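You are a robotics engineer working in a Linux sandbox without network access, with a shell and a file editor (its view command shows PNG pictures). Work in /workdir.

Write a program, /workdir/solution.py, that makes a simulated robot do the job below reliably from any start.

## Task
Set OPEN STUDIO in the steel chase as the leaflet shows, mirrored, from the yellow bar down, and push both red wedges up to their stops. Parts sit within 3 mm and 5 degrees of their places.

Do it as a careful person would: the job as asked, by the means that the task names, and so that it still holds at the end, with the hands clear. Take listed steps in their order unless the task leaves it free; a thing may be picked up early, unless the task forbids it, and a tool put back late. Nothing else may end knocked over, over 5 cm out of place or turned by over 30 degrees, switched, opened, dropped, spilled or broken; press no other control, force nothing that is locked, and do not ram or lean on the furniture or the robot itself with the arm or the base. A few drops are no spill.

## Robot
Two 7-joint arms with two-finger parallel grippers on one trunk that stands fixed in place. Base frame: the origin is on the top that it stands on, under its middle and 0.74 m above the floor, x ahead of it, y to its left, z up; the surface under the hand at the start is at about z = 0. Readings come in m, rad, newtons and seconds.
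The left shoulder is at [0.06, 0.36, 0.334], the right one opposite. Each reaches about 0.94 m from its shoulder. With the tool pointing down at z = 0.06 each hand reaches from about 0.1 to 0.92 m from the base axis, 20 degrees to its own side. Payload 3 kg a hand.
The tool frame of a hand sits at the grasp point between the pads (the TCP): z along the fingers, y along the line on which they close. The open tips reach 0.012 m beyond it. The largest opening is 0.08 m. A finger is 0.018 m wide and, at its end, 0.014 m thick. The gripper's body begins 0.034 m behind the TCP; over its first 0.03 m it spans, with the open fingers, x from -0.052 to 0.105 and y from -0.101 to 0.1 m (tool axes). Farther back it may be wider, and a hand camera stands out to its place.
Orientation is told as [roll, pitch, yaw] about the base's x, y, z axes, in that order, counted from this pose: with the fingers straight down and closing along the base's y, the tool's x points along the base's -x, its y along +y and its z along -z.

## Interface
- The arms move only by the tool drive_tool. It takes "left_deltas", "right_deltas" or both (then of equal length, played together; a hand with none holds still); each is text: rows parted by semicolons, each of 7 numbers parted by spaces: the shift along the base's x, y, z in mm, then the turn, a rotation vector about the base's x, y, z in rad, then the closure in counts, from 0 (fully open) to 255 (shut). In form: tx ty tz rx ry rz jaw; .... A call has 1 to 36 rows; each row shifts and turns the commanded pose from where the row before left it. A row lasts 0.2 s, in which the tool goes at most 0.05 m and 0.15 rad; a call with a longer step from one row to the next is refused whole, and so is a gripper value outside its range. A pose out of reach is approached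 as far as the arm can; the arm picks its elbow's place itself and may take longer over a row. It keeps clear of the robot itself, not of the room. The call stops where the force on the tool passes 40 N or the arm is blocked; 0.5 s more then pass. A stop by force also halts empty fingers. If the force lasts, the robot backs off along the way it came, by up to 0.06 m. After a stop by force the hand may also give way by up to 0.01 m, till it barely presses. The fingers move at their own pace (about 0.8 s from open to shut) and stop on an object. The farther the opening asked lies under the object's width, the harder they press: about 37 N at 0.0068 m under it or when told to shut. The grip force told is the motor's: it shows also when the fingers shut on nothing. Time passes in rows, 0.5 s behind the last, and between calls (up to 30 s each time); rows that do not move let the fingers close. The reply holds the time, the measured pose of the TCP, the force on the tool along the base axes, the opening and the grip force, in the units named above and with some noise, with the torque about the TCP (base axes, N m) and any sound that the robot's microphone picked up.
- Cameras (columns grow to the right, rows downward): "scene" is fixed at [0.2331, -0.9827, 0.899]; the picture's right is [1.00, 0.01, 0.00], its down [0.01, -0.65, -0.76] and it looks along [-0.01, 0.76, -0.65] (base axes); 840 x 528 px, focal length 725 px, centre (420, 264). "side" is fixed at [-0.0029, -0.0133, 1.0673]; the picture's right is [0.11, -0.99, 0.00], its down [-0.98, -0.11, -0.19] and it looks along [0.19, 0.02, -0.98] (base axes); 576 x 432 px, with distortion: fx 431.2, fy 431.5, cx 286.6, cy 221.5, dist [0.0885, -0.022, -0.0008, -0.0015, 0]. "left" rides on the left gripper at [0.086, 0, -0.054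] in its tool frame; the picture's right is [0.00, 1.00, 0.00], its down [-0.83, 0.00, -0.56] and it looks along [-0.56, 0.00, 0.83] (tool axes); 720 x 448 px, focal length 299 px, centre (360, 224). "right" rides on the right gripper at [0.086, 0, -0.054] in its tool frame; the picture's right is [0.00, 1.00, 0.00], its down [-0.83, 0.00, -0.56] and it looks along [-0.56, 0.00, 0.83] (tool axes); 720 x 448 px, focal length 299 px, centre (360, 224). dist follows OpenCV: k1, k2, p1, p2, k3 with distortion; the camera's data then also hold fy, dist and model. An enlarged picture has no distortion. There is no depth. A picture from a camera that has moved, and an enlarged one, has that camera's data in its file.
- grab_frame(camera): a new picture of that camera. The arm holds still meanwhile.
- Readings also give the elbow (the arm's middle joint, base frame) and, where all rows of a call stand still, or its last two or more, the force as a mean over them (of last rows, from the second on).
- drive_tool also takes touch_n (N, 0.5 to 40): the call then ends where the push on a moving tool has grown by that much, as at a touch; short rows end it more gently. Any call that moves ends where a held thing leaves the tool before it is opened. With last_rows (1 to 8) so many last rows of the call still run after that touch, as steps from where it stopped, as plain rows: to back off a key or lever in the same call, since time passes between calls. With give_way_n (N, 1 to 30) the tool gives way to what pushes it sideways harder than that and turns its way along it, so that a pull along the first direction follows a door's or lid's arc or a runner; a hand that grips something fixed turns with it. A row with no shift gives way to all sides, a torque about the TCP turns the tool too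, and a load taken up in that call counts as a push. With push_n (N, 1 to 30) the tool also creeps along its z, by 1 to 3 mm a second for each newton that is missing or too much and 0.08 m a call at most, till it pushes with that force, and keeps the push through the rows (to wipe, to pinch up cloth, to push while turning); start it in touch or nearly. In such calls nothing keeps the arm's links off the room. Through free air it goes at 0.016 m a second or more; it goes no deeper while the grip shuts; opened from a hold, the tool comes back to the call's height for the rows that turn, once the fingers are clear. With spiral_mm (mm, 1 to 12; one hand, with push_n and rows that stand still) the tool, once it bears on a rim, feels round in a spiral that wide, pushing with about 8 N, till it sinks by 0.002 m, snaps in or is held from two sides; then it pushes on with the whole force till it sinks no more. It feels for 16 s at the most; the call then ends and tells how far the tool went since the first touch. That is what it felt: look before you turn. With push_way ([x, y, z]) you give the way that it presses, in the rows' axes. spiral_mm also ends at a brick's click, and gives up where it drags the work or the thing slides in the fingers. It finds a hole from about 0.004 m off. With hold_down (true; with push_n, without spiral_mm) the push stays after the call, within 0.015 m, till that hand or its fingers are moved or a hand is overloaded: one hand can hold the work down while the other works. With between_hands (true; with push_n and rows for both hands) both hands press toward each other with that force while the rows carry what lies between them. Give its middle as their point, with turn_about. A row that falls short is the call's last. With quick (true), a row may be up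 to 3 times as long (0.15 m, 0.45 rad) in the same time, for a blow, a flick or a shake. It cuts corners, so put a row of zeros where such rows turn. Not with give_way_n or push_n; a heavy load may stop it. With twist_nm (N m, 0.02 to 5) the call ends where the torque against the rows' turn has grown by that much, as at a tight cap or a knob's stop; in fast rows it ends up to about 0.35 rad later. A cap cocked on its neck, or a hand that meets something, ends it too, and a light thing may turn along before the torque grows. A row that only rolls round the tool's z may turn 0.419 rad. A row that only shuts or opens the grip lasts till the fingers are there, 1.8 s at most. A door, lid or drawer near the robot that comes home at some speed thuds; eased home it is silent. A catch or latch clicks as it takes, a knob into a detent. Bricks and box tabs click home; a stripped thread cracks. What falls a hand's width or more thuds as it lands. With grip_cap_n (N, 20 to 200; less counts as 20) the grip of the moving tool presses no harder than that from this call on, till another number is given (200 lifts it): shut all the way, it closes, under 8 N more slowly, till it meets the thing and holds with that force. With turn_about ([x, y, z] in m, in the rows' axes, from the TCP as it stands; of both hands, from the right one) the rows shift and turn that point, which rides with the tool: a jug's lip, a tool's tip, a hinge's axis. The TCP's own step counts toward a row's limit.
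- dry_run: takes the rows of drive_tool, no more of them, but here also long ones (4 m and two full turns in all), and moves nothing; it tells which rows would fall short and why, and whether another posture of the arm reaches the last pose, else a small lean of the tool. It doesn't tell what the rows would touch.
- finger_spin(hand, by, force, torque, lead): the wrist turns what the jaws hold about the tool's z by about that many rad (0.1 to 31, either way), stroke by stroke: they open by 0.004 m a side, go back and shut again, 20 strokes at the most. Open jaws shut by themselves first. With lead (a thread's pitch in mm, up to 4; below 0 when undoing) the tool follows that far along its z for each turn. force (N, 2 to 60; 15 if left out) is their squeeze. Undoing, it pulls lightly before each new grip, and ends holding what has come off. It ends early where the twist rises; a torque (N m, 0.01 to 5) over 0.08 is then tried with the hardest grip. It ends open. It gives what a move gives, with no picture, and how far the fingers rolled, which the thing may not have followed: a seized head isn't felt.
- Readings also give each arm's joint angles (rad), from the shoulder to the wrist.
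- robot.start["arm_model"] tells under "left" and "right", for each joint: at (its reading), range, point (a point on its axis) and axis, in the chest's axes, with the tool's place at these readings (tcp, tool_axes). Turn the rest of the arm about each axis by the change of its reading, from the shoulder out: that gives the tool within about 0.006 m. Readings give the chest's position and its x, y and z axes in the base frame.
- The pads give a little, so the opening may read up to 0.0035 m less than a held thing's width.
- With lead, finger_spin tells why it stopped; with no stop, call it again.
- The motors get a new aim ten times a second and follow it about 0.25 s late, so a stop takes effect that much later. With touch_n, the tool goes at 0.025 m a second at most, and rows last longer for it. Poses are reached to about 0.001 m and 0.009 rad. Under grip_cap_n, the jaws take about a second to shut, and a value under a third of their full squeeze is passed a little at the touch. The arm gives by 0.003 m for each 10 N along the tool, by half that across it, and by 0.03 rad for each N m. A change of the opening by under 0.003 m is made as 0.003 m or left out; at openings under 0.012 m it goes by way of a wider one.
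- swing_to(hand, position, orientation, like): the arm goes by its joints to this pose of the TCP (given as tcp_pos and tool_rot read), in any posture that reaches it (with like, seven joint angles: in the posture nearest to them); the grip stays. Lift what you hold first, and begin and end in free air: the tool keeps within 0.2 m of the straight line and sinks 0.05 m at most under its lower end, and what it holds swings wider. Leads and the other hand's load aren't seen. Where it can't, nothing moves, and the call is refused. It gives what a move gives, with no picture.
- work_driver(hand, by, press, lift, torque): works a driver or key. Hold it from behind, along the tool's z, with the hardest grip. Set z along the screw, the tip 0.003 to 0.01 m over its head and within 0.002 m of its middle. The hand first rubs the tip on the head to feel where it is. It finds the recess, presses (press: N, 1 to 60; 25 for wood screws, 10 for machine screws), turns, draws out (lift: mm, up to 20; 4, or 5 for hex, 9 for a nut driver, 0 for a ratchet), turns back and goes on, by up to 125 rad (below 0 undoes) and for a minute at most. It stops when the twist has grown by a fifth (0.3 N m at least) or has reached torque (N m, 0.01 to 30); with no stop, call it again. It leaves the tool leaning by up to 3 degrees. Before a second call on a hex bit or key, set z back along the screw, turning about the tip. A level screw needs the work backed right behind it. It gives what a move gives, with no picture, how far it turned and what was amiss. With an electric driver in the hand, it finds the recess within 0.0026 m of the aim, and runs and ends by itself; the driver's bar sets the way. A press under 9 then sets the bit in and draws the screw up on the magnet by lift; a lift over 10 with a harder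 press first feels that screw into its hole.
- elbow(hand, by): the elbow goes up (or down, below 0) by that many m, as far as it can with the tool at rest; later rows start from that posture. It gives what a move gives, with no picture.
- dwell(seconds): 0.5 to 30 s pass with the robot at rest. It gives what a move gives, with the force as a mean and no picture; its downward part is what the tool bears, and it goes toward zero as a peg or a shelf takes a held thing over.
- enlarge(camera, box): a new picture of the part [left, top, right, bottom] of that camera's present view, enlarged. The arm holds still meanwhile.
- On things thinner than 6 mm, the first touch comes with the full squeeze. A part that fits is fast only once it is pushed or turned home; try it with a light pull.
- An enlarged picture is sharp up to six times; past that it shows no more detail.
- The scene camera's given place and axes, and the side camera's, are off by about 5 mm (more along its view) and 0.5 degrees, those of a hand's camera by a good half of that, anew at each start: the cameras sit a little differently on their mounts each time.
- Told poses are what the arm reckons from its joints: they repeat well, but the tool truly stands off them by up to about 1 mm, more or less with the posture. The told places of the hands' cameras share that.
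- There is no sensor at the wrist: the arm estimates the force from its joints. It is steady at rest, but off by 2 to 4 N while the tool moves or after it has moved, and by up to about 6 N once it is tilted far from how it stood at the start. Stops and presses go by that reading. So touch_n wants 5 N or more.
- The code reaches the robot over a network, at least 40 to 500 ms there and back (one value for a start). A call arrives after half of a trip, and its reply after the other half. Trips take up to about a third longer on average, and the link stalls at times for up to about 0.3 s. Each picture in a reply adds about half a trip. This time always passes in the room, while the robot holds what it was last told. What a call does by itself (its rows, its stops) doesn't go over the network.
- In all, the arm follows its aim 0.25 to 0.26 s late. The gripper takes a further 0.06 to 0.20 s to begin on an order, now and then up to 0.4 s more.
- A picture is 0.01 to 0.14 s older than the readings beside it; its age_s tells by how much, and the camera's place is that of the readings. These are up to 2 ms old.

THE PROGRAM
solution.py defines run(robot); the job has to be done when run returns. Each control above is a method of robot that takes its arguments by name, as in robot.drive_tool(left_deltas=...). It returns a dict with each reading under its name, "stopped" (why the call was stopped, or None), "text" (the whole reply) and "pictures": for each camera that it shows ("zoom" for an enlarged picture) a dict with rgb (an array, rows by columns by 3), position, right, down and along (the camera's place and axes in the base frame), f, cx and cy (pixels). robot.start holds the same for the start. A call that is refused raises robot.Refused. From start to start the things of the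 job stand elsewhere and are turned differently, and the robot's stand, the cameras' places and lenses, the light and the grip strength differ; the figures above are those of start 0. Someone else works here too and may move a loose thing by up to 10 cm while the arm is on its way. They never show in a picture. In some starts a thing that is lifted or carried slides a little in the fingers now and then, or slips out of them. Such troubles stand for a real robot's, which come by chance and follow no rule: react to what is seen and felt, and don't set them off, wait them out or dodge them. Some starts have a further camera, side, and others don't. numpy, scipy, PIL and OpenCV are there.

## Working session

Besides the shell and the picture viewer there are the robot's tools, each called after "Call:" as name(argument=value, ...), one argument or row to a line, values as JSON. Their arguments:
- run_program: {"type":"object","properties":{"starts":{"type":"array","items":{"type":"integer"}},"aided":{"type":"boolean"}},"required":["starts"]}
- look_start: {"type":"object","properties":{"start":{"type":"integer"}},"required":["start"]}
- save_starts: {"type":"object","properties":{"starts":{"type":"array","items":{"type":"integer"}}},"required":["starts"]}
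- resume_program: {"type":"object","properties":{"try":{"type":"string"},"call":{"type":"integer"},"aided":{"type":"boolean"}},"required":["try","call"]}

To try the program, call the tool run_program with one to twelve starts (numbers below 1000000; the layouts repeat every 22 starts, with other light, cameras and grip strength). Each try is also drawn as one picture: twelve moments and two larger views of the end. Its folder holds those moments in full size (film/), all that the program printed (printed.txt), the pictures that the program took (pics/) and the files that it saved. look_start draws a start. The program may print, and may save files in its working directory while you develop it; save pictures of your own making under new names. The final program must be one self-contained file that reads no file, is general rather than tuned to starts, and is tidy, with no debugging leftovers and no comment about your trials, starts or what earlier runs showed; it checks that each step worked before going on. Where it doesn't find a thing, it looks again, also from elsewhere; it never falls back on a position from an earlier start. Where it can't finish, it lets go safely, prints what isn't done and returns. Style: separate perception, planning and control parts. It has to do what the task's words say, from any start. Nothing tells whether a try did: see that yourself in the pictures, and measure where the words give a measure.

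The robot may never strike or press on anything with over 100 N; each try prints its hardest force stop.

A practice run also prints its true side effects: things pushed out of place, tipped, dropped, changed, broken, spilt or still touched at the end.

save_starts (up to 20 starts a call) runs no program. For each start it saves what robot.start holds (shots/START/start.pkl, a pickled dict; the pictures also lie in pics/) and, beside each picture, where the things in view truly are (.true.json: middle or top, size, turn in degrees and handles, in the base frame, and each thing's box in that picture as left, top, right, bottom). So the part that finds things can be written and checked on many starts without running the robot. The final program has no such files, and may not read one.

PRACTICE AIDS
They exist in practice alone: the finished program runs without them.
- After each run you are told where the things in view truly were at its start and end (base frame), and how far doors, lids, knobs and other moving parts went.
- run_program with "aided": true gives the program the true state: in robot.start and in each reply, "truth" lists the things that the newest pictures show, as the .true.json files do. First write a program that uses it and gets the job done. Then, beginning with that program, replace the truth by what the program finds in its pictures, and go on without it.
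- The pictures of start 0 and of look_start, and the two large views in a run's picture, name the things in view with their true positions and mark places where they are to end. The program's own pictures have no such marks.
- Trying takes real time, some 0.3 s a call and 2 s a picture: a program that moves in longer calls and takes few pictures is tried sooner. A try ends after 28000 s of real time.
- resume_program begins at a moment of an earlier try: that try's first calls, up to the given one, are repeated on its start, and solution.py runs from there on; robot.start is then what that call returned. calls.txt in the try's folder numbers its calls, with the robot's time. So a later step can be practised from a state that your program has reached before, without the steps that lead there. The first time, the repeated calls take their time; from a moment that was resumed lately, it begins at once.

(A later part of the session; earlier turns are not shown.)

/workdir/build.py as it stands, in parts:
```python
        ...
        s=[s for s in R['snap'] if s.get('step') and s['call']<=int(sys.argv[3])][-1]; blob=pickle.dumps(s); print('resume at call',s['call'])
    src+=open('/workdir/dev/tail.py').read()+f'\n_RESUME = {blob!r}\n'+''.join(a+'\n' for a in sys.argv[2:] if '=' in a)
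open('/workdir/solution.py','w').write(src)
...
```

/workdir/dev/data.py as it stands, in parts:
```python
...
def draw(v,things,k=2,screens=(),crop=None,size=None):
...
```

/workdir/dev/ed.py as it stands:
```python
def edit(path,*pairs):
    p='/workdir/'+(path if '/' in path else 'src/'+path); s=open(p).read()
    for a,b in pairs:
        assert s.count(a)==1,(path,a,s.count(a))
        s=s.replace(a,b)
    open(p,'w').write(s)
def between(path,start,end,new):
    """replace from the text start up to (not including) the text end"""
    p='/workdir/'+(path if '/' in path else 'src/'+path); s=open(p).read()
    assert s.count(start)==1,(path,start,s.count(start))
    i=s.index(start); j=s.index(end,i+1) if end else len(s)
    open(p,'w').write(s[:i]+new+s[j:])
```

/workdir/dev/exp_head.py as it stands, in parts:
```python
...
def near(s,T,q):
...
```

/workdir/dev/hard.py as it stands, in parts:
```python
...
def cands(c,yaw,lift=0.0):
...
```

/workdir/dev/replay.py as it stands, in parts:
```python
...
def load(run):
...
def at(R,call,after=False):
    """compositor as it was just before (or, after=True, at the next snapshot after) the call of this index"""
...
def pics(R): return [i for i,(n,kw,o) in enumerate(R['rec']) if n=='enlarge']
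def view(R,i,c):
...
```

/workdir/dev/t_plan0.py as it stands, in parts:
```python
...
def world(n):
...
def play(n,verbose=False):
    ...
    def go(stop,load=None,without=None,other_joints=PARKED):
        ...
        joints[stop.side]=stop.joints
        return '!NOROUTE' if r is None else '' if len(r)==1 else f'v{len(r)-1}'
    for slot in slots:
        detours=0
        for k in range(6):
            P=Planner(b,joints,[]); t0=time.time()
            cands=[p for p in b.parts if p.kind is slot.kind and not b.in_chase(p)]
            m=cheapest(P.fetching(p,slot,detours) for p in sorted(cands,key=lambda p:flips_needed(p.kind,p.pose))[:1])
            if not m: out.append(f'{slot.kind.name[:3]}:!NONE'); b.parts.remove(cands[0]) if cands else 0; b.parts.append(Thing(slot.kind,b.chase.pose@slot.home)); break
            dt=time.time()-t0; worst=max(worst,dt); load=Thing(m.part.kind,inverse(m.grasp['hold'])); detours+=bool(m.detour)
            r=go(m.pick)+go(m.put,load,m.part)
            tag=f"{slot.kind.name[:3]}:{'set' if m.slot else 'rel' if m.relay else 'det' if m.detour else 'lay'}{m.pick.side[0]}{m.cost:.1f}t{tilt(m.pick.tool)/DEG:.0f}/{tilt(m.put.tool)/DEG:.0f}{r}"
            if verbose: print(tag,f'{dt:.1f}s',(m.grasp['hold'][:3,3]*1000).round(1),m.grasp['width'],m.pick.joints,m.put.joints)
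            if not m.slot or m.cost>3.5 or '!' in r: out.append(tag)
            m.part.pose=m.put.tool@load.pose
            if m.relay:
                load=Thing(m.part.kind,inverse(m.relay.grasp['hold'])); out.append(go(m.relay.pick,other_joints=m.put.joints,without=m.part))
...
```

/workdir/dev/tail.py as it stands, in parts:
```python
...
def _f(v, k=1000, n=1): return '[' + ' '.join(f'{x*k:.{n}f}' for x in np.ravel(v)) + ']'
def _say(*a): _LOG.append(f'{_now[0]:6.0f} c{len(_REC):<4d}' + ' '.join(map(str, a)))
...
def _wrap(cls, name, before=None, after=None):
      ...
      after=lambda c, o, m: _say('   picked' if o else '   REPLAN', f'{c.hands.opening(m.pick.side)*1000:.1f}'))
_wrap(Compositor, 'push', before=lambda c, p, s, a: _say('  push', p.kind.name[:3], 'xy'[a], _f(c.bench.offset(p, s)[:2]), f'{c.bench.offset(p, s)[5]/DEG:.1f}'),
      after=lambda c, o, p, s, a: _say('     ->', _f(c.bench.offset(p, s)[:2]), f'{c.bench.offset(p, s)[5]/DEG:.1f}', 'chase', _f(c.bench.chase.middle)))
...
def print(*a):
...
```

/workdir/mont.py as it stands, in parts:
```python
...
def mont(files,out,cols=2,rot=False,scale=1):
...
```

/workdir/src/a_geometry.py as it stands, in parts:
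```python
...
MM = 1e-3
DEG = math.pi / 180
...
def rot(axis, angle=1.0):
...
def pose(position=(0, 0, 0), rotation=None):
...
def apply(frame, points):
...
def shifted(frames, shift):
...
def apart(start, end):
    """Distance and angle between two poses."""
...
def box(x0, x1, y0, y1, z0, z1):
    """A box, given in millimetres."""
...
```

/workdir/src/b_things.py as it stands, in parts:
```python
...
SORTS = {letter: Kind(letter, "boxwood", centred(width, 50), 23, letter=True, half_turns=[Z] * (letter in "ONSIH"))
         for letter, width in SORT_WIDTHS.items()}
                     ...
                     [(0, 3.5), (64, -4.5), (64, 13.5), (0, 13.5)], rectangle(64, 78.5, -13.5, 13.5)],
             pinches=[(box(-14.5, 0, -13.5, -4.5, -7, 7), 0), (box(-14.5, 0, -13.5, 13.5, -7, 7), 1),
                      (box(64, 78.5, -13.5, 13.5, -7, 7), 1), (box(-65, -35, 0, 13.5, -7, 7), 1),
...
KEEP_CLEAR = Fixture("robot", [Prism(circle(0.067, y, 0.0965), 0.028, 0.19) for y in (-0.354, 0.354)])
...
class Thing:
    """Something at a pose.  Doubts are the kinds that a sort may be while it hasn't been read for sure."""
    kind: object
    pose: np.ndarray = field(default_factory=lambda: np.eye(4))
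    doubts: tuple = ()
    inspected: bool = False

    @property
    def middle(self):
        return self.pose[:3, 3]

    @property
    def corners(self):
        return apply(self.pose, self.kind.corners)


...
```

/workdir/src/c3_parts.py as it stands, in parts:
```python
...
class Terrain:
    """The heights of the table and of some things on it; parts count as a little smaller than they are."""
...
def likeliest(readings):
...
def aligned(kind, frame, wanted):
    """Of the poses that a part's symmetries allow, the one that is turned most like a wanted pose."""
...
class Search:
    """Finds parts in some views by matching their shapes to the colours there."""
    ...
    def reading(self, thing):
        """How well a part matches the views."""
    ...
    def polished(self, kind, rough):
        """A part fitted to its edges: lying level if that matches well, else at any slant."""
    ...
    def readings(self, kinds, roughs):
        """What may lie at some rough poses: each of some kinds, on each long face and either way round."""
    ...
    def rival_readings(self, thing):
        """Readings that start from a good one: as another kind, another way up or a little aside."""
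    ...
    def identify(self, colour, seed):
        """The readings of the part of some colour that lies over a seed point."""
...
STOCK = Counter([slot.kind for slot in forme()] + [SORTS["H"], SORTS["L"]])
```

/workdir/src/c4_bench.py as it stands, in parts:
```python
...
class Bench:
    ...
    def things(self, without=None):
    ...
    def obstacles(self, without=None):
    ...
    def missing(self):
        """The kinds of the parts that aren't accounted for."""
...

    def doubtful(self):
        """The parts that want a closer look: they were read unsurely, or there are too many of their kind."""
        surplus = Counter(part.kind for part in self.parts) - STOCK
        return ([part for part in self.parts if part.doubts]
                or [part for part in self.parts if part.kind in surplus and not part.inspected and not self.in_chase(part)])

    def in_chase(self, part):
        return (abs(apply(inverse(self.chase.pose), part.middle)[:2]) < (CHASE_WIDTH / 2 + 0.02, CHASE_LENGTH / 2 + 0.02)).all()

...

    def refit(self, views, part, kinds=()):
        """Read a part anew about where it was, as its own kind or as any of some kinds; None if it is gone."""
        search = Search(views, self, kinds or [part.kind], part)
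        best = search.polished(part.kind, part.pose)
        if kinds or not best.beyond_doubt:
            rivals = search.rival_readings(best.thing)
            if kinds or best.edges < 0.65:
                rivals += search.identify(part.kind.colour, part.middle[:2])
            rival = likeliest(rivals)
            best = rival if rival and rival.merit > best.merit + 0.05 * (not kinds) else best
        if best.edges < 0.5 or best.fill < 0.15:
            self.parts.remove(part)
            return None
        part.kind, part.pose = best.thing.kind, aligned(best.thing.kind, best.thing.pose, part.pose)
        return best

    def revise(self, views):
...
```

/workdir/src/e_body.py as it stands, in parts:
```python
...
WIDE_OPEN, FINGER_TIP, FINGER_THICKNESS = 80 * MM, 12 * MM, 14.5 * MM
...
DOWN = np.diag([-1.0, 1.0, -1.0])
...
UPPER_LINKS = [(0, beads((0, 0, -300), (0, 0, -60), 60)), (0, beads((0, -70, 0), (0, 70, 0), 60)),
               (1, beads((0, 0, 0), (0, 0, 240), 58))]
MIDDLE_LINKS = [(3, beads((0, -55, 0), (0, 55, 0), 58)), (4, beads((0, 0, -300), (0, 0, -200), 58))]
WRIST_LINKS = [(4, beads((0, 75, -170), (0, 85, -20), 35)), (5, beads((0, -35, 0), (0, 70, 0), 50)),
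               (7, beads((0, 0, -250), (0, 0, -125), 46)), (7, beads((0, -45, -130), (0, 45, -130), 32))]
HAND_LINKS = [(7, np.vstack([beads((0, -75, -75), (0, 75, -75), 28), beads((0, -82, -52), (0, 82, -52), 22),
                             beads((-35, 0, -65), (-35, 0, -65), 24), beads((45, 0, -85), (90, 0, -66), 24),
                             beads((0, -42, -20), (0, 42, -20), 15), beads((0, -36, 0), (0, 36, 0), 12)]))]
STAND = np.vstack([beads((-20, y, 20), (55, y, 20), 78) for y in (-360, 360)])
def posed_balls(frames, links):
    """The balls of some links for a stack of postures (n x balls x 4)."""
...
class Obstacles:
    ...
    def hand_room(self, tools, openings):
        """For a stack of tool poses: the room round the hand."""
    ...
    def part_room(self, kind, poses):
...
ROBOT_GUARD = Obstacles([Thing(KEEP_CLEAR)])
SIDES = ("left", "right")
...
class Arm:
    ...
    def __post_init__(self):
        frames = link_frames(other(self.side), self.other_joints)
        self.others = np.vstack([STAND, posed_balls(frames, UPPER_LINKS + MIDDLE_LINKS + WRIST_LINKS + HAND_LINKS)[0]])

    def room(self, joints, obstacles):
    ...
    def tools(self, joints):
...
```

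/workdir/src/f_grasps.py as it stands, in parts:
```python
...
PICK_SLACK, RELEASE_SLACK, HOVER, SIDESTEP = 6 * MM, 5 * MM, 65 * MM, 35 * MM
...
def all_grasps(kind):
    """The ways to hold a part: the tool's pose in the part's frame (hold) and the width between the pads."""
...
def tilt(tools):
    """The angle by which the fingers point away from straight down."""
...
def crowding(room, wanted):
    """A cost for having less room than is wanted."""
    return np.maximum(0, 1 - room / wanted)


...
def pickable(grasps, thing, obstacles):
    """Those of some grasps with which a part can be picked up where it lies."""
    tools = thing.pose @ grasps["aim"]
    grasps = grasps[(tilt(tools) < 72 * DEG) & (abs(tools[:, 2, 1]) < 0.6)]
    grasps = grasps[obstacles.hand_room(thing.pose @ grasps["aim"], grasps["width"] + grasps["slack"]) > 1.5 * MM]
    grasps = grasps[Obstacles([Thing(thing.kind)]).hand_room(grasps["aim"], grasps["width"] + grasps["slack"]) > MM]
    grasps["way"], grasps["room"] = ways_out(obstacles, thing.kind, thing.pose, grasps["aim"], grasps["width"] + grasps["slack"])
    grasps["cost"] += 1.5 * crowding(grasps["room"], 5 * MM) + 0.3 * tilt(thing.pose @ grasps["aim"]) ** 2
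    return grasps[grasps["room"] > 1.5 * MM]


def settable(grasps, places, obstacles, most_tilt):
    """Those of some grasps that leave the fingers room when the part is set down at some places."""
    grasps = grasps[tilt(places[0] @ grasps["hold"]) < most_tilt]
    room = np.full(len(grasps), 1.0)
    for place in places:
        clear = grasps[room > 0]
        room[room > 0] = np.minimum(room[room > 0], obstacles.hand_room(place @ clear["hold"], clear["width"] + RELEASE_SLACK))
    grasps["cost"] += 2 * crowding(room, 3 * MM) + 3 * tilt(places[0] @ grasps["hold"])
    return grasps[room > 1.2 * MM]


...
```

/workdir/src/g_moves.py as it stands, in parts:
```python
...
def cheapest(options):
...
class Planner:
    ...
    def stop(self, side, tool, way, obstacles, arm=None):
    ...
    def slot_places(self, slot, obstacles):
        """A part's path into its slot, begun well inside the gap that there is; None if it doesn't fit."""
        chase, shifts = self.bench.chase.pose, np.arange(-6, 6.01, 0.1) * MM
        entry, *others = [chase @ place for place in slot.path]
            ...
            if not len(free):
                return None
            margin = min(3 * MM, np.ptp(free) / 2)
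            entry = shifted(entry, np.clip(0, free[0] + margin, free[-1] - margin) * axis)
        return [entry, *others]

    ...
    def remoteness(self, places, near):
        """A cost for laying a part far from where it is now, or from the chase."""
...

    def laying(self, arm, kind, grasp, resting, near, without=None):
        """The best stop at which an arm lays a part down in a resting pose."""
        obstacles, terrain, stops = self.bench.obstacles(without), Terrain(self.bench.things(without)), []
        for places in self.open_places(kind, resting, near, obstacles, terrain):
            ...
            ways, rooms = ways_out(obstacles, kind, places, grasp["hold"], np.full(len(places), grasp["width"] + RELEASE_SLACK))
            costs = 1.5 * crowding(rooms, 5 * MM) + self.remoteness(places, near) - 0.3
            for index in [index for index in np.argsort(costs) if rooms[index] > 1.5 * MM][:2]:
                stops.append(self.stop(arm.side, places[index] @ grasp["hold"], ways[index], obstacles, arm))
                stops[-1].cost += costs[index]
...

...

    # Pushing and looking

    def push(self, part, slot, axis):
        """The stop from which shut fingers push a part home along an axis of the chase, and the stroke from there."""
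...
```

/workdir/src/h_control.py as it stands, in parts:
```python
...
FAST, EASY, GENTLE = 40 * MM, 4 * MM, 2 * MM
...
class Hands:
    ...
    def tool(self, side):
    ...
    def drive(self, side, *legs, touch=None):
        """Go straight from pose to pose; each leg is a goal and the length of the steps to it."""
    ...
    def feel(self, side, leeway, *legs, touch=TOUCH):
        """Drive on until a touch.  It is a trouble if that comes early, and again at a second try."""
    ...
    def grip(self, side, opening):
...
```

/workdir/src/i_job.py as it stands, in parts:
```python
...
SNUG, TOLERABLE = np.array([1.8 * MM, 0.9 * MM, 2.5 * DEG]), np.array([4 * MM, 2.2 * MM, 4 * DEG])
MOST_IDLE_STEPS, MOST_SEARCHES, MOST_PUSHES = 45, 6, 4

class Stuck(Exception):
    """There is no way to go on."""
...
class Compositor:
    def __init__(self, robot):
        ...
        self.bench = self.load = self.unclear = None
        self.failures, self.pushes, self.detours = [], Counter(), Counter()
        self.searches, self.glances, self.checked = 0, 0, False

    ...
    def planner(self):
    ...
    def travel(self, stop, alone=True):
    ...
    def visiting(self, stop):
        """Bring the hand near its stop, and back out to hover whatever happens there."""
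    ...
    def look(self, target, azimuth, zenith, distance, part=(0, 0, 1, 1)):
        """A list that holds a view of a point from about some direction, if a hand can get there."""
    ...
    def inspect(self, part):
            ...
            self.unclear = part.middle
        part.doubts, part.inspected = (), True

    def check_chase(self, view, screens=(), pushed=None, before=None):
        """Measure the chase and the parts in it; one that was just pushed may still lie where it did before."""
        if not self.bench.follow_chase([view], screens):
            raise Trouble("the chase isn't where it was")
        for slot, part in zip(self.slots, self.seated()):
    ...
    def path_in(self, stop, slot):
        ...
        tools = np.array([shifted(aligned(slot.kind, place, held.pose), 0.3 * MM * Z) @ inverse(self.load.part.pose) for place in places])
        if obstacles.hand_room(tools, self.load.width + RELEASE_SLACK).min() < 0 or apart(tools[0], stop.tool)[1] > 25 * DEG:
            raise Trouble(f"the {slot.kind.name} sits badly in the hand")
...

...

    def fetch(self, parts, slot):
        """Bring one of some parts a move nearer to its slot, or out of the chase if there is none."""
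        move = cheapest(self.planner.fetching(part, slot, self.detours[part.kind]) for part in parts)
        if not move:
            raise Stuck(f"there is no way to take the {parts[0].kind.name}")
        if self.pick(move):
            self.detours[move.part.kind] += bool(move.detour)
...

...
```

```bash
cd /workdir && cat > /tmp/a.py <<'E'
import sys; sys.path.insert(0,'/workdir/dev')
from replay import *
R=load('017_start44'); I=[i for i in pics(R) if 22<=i<27]; c=at(R,22); b=c.bench; V=[view(R,i,c) for i in I]; print(I)
part=next(p for p in b.parts if p.doubts); S=Search(V,b,part.doubts,part)
best=S.polished(part.kind,part.pose); rs=[best]+S.rival_readings(best.thing)+S.identify('boxwood',part.middle[:2])
rs.sort(key=lambda r:-r.merit)
for r in rs[:12]: print(r.thing.kind.name,(r.thing.middle*1000).round(1),r.thing.pose[:3,2].round(1),r.thing.pose[:3,0].round(1),f'e{r.edges:.2f} f{r.fill:.2f} l{r.legibility:.2f} a{r.area*1e6:.0f} m{r.merit:.2f}')
T=Search(V,b,[SORTS['T']],part); rt=likeliest(T.rival_readings(best.thing)+T.identify('boxwood',part.middle[:2])); r=rt
print('forced',r.thing.kind.name,(r.thing.middle*1000).round(1),r.thing.pose[:3,2].round(1),r.thing.pose[:3,0].round(1),f'e{r.edges:.2f} f{r.fill:.2f} l{r.legibility:.2f} a{r.area*1e6:.0f} m{r.merit:.2f}')
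mont([draw(v,[t],1) for t in (rs[0].thing,rt.thing) for v in V],'/workdir/pics/a.png',2)
E
OMP_NUM_THREADS=1 python3 /tmp/a.py
```

```text
[24, 26]
L [156.5 269.2  15.3] [ 1.  -0.1  0.1] [-0.1 -0.   1. ] e0.68 f0.99 l0.48 a3053 m4.38
U [155.5 269.2  14.4] [ 1.  -0.1  0. ] [ 0.  0. -1.] e0.53 f0.95 l0.58 a3177 m4.33
U [155.5 269.2  14.4] [ 1.  -0.1  0. ] [ 0.  0. -1.] e0.52 f0.95 l0.58 a3183 m4.33
U [155.5 269.2  14.4] [ 1.  -0.1  0. ] [ 0.  0. -1.] e0.52 f0.95 l0.58 a3181 m4.33
U [155.6 269.2  14.4] [ 1.  -0.1  0. ] [-0. -0.  1.] e0.52 f0.96 l0.53 a3334 m4.30
U [155.6 269.2  14.4] [ 1.  -0.1  0. ] [-0. -0.  1.] e0.52 f0.96 l0.53 a3335 m4.30
U [155.6 269.2  14.4] [ 1.  -0.1  0. ] [-0. -0.  1.] e0.52 f0.96 l0.53 a3335 m4.30
H [154.8 269.3  12.6] [ 1.  -0.1 -0. ] [ 0. -0.  1.] e0.62 f0.96 l0.44 a3308 m4.30
D [155.  269.3  12.4] [ 1.  -0.1 -0. ] [-0.  0. -1.] e0.67 f0.96 l0.37 a3332 m4.28
D [154.9 269.3  12.4] [ 1.  -0.1 -0. ] [ 0. -0.  1.] e0.69 f0.98 l0.33 a3428 m4.28
D [154.9 269.3  12.3] [ 1.  -0.1 -0. ] [ 0. -0.  1.] e0.70 f0.98 l0.33 a3425 m4.28
P [155.6 269.3  13.1] [ 1.  -0.1  0. ] [ 0. -0. -1.] e0.70 f0.97 l0.33 a3070 m4.24
forced T [153.1 269.4  13.4] [-1.   0.1  0. ] [-0.  0. -1.] e0.83 f0.99 l0.39 a3158 m4.44
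```

View /workdir/pics/a.png

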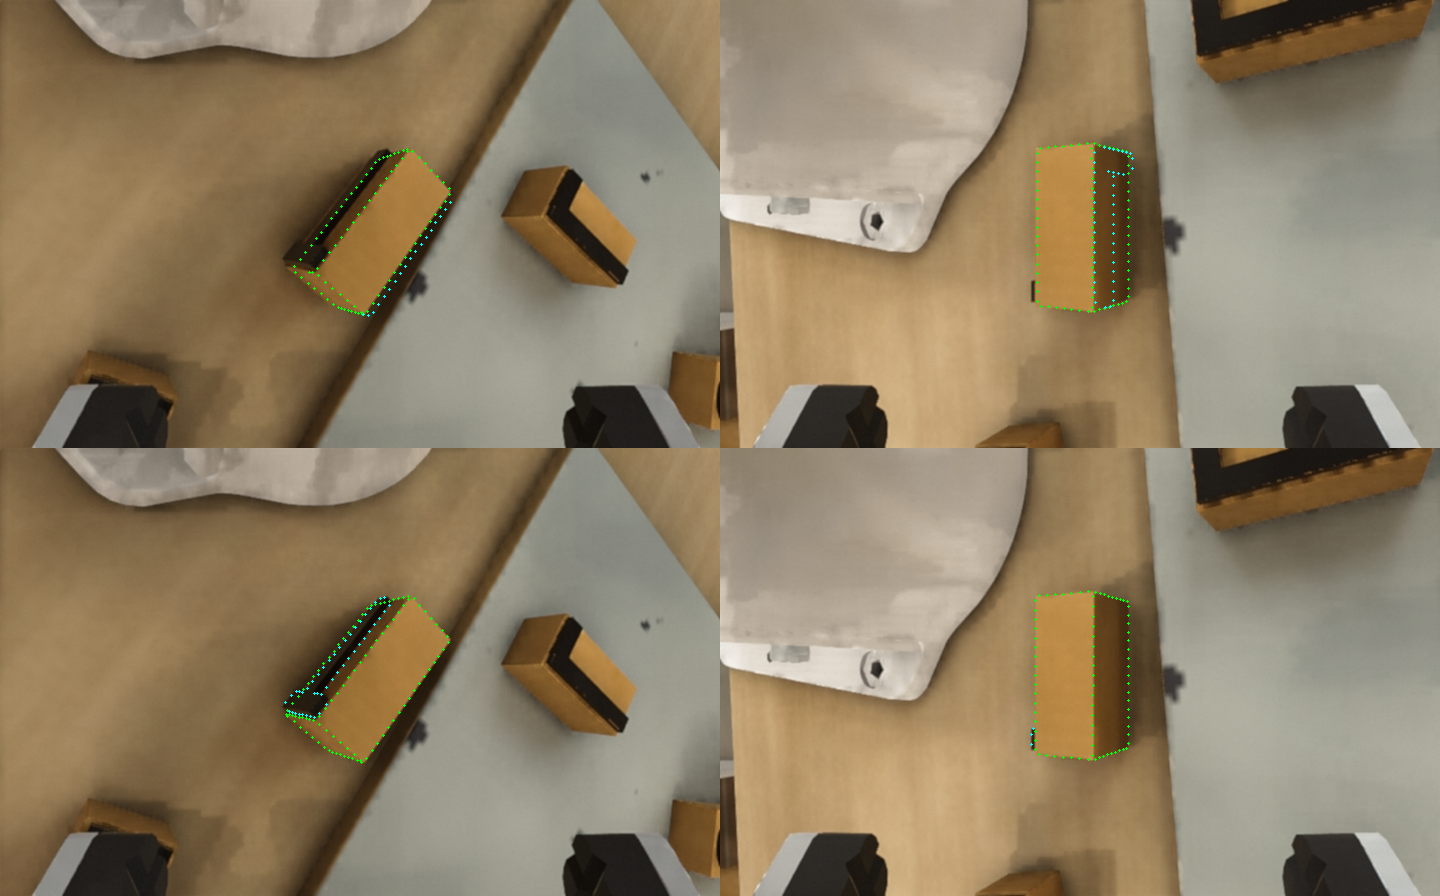

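```bash
cd /workdir && python3 - <<'E'
import sys; sys.path.insert(0,'dev')
from ed import *
edit('b_things.py',('''    inspected: bool = False
''','''    inspected: bool = False
    clarity: float = 0
'''),
('(box(-14.5, 0, -13.5, -4.5, -7, 7), 0)','(box(-14.5, 0, -13.5, -4.5, -7, 7), 0), (box(-14.5, 0, -13, -4, -7, 7), 0)'))
between('c4_bench.py','    def doubtful(self):','    def in_chase(self','''    def twins(self):
        """The loose parts of the kinds of which there seem to be too many."""
        surplus = Counter(part.kind for part in self.parts) - STOCK
        return [part for part in self.parts if part.kind in surplus and not self.in_chase(part)]

    def doubtful(self):
        """The parts that want a closer look."""
        return [part for part in self.parts if part.doubts] or [twin for twin in self.twins() if not twin.inspected]

''')
between('c4_bench.py','    def refit(self','''        if best.edges < 0.5 or''','''    def refit(self, views, part, kinds=()):
        """Read a part anew about where it was; None if it is gone.

        It may also be of any of some other kinds, and then the missing kinds are the likelier ones.
        """
        search = Search(views, self, kinds or [part.kind], part)
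        same = search.polished(part.kind, part.pose)
        lacking = [kind for kind in self.missing() if kind in kinds and kind.colour == part.kind.colour]
        rivals = search.rival_readings(same.thing) if kinds or not same.beyond_doubt else []
        rivals += search.identify(part.kind.colour, part.middle[:2]) if kinds or same.edges < 0.65 else []
        rivals += [reading for kind in lacking for reading in search.readings([kind], [same.thing.pose])]
        best = max([same, *rivals], key=lambda reading: reading.merit + 0.1 * (reading.thing.kind in lacking) + 0.05 * (reading is same))
''')
edit('c4_bench.py',('''        part.kind, part.pose = best.thing.kind, aligned(best.thing.kind, best.thing.pose, part.pose)
''','''        part.kind, part.pose = best.thing.kind, aligned(best.thing.kind, best.thing.pose, part.pose)
        part.clarity = best.edges + best.legibility
'''))
edit('i_job.py',('''        part.doubts, part.inspected = (), True
''','''        part.doubts, part.inspected = (), True
        if not self.bench.doubtful() and self.bench.twins():
            misread = min(self.bench.twins(), key=lambda twin: twin.clarity)
            self.bench.parts.remove(misread)
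            self.unclear = misread.middle
'''),
('''.min() < 0 or apart(tools[0]''','''.min() < -0.5 * MM or apart(tools[0]'''))
edit('e_body.py',('''        self.others = np.vstack([STAND, posed_balls(frames, UPPER_LINKS + MIDDLE_LINKS + WRIST_LINKS + HAND_LINKS)[0]])
''','''        self.others = np.vstack([STAND, posed_balls(frames, UPPER_LINKS)[0] + (0, 0, 0, 35 * MM),
                                 posed_balls(frames, MIDDLE_LINKS + WRIST_LINKS + HAND_LINKS)[0]])
'''))
edit('f_grasps.py',('''    """A cost for having less room than is wanted."""
    return np.maximum(0, 1 - room / wanted)''','''    """A cost for having less room than is wanted, which soars when there is next to none."""
    return np.maximum(0, 1 - room / wanted) + np.maximum(0, 3 - room / (0.5 * MM))'''),
('''grasps["width"] + grasps["slack"]) > 1.5 * MM]
    grasps = grasps[Obstacles''','''grasps["width"] + grasps["slack"]) > MM]
    grasps = grasps[Obstacles'''),
('''return grasps[grasps["room"] > 1.5 * MM]''','''return grasps[grasps["room"] > MM]'''),
('''return grasps[room > 1.2 * MM]''','''return grasps[room > 0.5 * MM]'''))
edit('g_moves.py',('margin = min(3 * MM, np.ptp(free) / 2)','margin = min(2.5 * MM, np.ptp(free) / 2)'),
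('''        """The best stop at which an arm lays a part down in a resting pose."""''','''        """The best stop at which an arm lays a part down in a resting pose, but not just as it lay before."""'''),
('''    def laying(self, arm, kind, grasp, resting, near, without=None):''','''    def laying(self, arm, kind, grasp, resting, near, part=None):'''),
('''self.bench.obstacles(without), Terrain(self.bench.things(without)), []''','''self.bench.obstacles(part), Terrain(self.bench.things(part)), []'''),
('''self.remoteness(places, near) - 0.3
''','''self.remoteness(places, near) - 0.3
            costs += [3 * bool(part and np.less(apart(place, part.pose), (30 * MM, 25 * DEG)).all()) for place in places]
'''))
E
cat > /tmp/a.py <<'E'
import sys; sys.path.insert(0,'/workdir/dev')
from t_plan0 import *
ims=[]
for n in (1,7,18,21):
    b=world(n); I=next(p for p in b.parts if p.kind is SORTS['I']); print(n,(I.middle*1000).round(),I.pose[:3,:3].round(1).tolist(),(b.slab.middle*1000).round())
    im=np.full((500,500,3),255,np.uint8)
    f=lambda p:np.int32(np.round(np.column_stack([250-(p[:,1]-I.middle[1])*1500,250-(p[:,0]-I.middle[0])*1500])))
    for t in b.things()[1:]+[Thing(KEEP_CLEAR)]:
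        for s in t.kind.solids: cv2.polylines(im,[cv2.convexHull(f(apply(t.pose,s.corners)))],True,(0,0,255) if t is I else (0,0,0),1)
        if t in b.parts: cv2.putText(im,t.kind.name[:3],tuple(f(t.middle[None])[0]),0,0.5,(255,0,0))
    ims.append(im)
mont(ims,'/workdir/pics/a.png',4)
E
OMP_NUM_THREADS=1 python3 /tmp/a.py
```

```text
1 [156.  25.   6.] [[-0.0, 0.7, 0.7], [-0.0, -0.7, 0.7], [1.0, -0.0, 0.0]] [319. 160.  11.]
7 [159. 253.   7.] [[-0.0, 0.5, 0.9], [0.0, 0.9, -0.5], [-1.0, 0.0, -0.1]] [319.  60.  11.]
18 [127. 446.  12.] [[-0.1, -1.0, -0.0], [1.0, -0.1, 0.0], [-0.0, -0.0, 1.0]] [320. 160.  11.]
21 [129. 451.  12.] [[-1.0, 0.3, -0.0], [-0.3, -1.0, 0.0], [-0.0, 0.0, 1.0]] [320. 160.  11.]
```

View /workdir/pics/a.png

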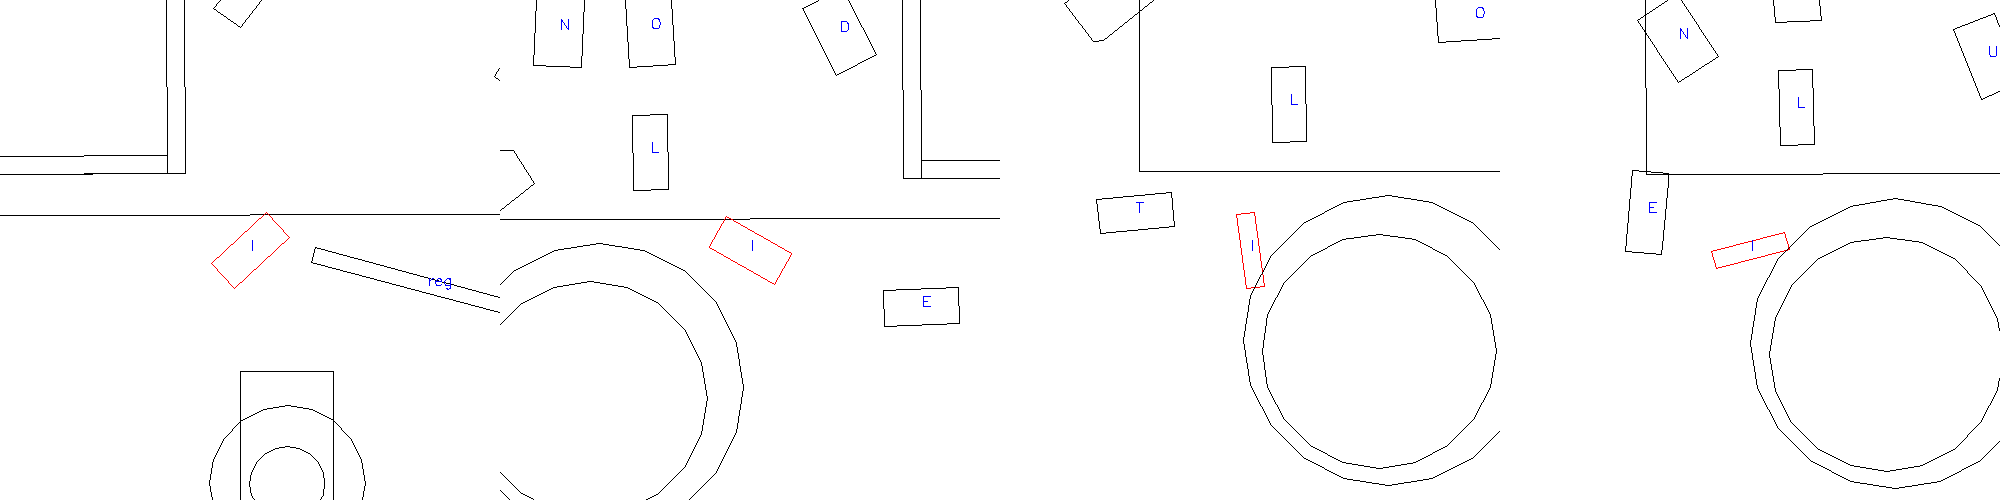

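```bash
cd /workdir && python3 - <<'E'
import sys; sys.path.insert(0,'dev')
from ed import *
edit('g_moves.py',('''    # Pushing and looking

''','''    # Dragging, pushing and looking

    def freeing_shifts(self, part, obstacles):
        """The shifts over level ground after which a part is easiest to grip, the best first."""
        grasps, options = all_grasps(part.kind), []
        grasps = grasps[tilt(part.pose @ grasps["hold"]) < 35 * DEG][::3]
        for angle, length in itertools.product(np.arange(12) * 30 * DEG, (25 * MM, 50 * MM, 75 * MM)):
            shift = length * rot(Z, angle) @ X
            way = shifted(np.tile(part.pose, (8, 1, 1)), np.linspace(shift / 4, shift, 8) + 3 * MM * Z)
            if obstacles.part_room(part.kind, way).min() > MM:
                tools = shifted(part.pose @ grasps["hold"], shift)
                room = np.minimum(obstacles.hand_room(tools, grasps["width"] + PICK_SLACK), ROBOT_GUARD.hand_room(tools, WIDE_OPEN))
                options.append(((room > 3 * MM).sum() * (1 - 3 * length), shift))
        return [shift for merit, shift in sorted(options, key=lambda option: -option[0]) if merit > 0]

    def drag(self, part):
        """The stop at which shut fingers bear on top of a part, and the shift by which they drag it free."""
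        obstacles, top, tools = self.bench.obstacles(part), np.append(part.middle[:2], part.corners[:, 2].max()), []
        for pitch, yaw in itertools.product((0, 15, -15, 30, -30, 45, -45), range(0, 360, 30)):
            rotation = rot(Z, yaw * DEG) @ rot(Y, pitch * DEG) @ DOWN
            tools.append(pose(top - rotation @ (-9 * MM * np.sign(pitch), 0, FINGER_TIP), rotation))
        tools = np.array(tools)
        for shift in self.freeing_shifts(part, obstacles)[:6]:
            stages = [shifted(tools, share * shift + rise * Z) for share in (0, 0.5, 1) for rise in (0, HOVER)]
            room = np.min([near.hand_room(stage, opening) for stage in stages for near, opening in ((obstacles, 0), (ROBOT_GUARD, WIDE_OPEN))], 0)
            stops = [self.stop(side, tool, Z, obstacles) for tool in tools[room > -0.5 * MM][:12] for side in SIDES]
            if stop := cheapest(replace(stop, cost=stop.cost + 2 * tilt(stop.tool)) for stop in stops):
                return stop, shift
        return None

'''))
edit('i_job.py',('''        if not move:
            raise Stuck(f"there is no way to take the {parts[0].kind.name}")
''','''        if (not move or move.cost > DEAR * (1 + self.drags[parts[0].kind])) and self.drag(parts[0]):
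            return
        if not move:
            raise Stuck(f"there is no way to take the {parts[0].kind.name}")
'''),
('''    def fetch(self, parts, slot):''','''    def drag(self, part):
        """Bear on a part that is hard to grip and drag it to where there is more room; False if that can't be done."""
        if not (plan := self.planner.drag(part)):
            return False
        (stop, shift), self.unclear = plan, part.middle
        self.drags[part.kind] += 1
        self.hands.grip(stop.side, 0)
        self.travel(stop)
        with self.visiting(stop):
            self.hands.feel(stop.side, 6 * MM, (shifted(stop.tool, 6 * MM * Z), EASY), (shifted(stop.tool, -3 * MM * Z), MM))
            bearing = shifted(self.hands.tool(stop.side), -1.5 * MM * Z)
            self.hands.drive(stop.side, (bearing, MM), (shifted(bearing, shift), EASY))
        part.pose = shifted(part.pose, shift)
        return True

    def fetch(self, parts, slot):'''),
('''        self.failures, self.pushes, self.detours = [], Counter(), Counter()''','''        self.failures, self.pushes, self.detours, self.drags = [], Counter(), Counter(), Counter()'''),
('''MOST_IDLE_STEPS, MOST_SEARCHES, MOST_PUSHES = 45, 6, 4''','''MOST_IDLE_STEPS, MOST_SEARCHES, MOST_PUSHES, DEAR = 45, 6, 4, 10'''))
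edit('dev/t_plan0.py',('''            if not m: out.append(''','''            if not m and cands and (d:=P.drag(cands[0])):
                out.append(f'DRAG{d[0].side[0]}{d[0].cost:.1f}t{tilt(d[0].tool)/DEG:.0f}{(d[1]*1000).round()}'+go(d[0])); cands[0].pose=shifted(cands[0].pose,d[1]); continue
            if not m: out.append('''))
edit('dev/tail.py',('''_wrap(Compositor, 'push',''','''_wrap(Compositor, 'drag', before=lambda c, p: _say('DRAG', p.kind.name, _f(p.middle, n=0)), after=lambda c, o, p: _say('   ->', o, _f(p.middle, n=0)))
_wrap(Compositor, 'push','''))
E
time OMP_NUM_THREADS=1 python3 dev/t_plan0.py
```

```text
0 20s/4 E:detr2.4t10/10v2 reg:detr3.8t40/33 T:detl4.9t50/50 T:layl2.5t30/53v1v1 wed:layl1.7t29/40 wed:layl3.3t20/56v1v1
1 46s/9 O:detr3.2t30/30v1 E:detr4.6t30/30 T:setl3.5t20/0 U:setr1.7t10/10!NOROUTE DRAGr0.5t0[-13. -22.   0.]v1 I:detr2.9t10/10v1 I:layr3.2t30/53 O:setl3.6t20/20 foo:detl3.2t0/0 foo:layl4.0t50/33v1 foo:layl4.6t20/56v1 wed:detr2.1t19/0 wed:detr2.0t10/10 wed:detr4.1t10/10 wed:setl6.3t0/0
2 20s/6 T:detl3.9t40/40 I:detl3.6t40/40 wed:detr2.6t12/30 wed:detr4.2t20/20 wed:setl6.4t0/0
3 27s/8 P:detl1.9t10/10 P:layl2.5t50/33 E:detr3.8t30/30v1v1 foo:detl3.1t20/20v1 foo:setl4.7t20/20v1 wed:detr2.7t30/30 wed:detl2.4t20/20v1
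4 15s/3 E:detr6.1t30/30v1 reg:detr4.7t45/43 T:setr3.6t17/10v1v1 foo:setl4.3t0/0v1v1 wed:setr3.6t0/0 wed:detr2.4t40/40
5 10s/2 reg:setl3.7t20/20v1 S:detl2.9t16/20 T:detr2.9t20/20v1 I:setl3.6t20/20v1
6 11s/2 P:setl4.1t10/10 E:detr4.2t30/30v1 S:detl2.2t20/0 foo:setl3.5t0/0v1 wed:layr3.2t50/33v1v1
7 19s/2 P:detl3.0t30/30 P:layr4.4t20/56v1v1 N:detr3.0t30/30 T:detl3.3t48/30 DRAGr2.4t45[-38. -65.   0.]v1 I:detr3.4t23/13v1v1 I:layr3.7t50/33 foo:setl3.5t0/0v1
8 30s/6 O:detl3.3t30/30 E:detr3.5t40/40v1 N:detl2.5t10/10v1 N:layl2.0t50/33 reg:setl3.6t10/10v1v1 T:detl5.5t60/53 O:detr3.0t20/20v1 O:setr4.3t10/10!NOROUTE!NOROUTE wed:detr2.2t19/30 wed:detr4.2t20/20 wed:setl6.3t0/0
9 19s/5 E:detr2.8t20/20 spa:layr4.1t50/26 reg:detr4.1t40/40v1 I:detr3.0t10/10 I:layr4.7t20/56 foo:detr3.9t38/30
10 15s/2 spa:detr2.9t19/20v1 reg:setl4.0t20/20v1 T:detr6.1t30/30v1v1 T:layr2.7t40/36v1 foo:detl3.4t10/10v1 wed:detr3.6t32/50
11 31s/6 spa:setr4.1t0/0v1 O:detr2.4t20/20v1 T:detl4.2t50/50 U:detr2.5t20/20 U:layr2.3t30/53 U:detr4.8t30/30 O:detl3.0t30/30 wed:layr2.8t30/53 wed:detr1.9t20/20 wed:detr4.2t20/20 wed:setr6.3t10/10
12 38s/6 E:detr2.9t26/40 T:detr3.1t40/40v1 T:detr4.9t30/30 T:setr4.6t10/10!NOROUTE!NOROUTE I:detl3.7t50/50 I:detl4.9t30/30 O:detl3.0t30/30 wed:detr1.8t0/0 wed:detr4.1t0/0 wed:setl6.3t0/0
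13 6s/0 O:setl4.0t0/0 foo:setl3.8t0/0v1
14 15s/3 N:setl3.6t16/0 spa:layl3.8t30/46v1v1 reg:detl2.5t24/23 T:detr4.9t30/30v1 I:detl3.4t40/40 foo:detr4.0t40/40 wed:setr3.6t0/0
15 9s/2 T:detl3.2t40/40 I:layr3.2t22/53v1 wed:setl3.8t0/0v1
16 20s/6 N:setl3.7t10/10 spa:setr4.1t15/20v1 T:detl4.0t40/40 U:detr1.9t0/0 U:layr2.2t30/53 D:setl3.9t10/10 I:detr3.9t50/50v4 O:setr3.6t10/10v1v3 wed:detr2.1t20/20 wed:detr4.2t20/20 wed:setl6.4t0/0
17 17s/2 spa:detr2.4t18/0 P:detl2.2t10/10 P:layr3.0t50/33 E:detr4.2t31/33v1 T:detl3.0t40/40 foo:setl3.9t0/0v1 wed:layl2.6t40/36 wed:layl2.6t50/33v1v1
18 29s/5 E:detr3.0t21/30 reg:detl4.3t0/0v1 reg:rell3.6t0/45  NOPARK  S:detr2.2t0/0 S:layr2.6t30/53 T:layl4.2t40/36 T:detl2.5t30/30 D:detr2.7t17/30 I:detl7.1t50/50 O:setr4.1t10/10v1v1 wed:detr2.5t37/0 wed:detr4.1t0/0 wed:setr6.2t10/10
19 11s/2 spa:detl2.4t9/20 T:detl3.6t40/40 foo:detr3.3t30/30
20 25s/6 E:detr2.6t18/30 S:detl3.2t13/10 T:detl4.5t50/50 T:setl3.8t0/0 O:setr3.6t20/20v1 wed:detr2.7t14/40 wed:layr2.0t50/33v1 wed:layl2.9t50/33 wed:detl1.9t10/10 wed:detl4.2t10/10 wed:setl5.6t0/0
21 35s/6 O:detl3.2t30/30 E:detl3.9t51/50 E:setl4.7t10/10 N:detl3.3t20/20 N:setr3.8t10/10v1v3 S:detr2.0t0/0 T:detr4.0t30/30v1v1 I:detl5.3t50/50 O:detr2.8t0/0v1 O:layl2.8t50/33 foo:setr4.1t0/0 wed:layr2.8t20/56 wed:detr1.9t20/20 wed:detr4.2t20/20 wed:setl6.3t0/0
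real	4m6.434s
user	7m29.327s
sys	0m12.969s
```

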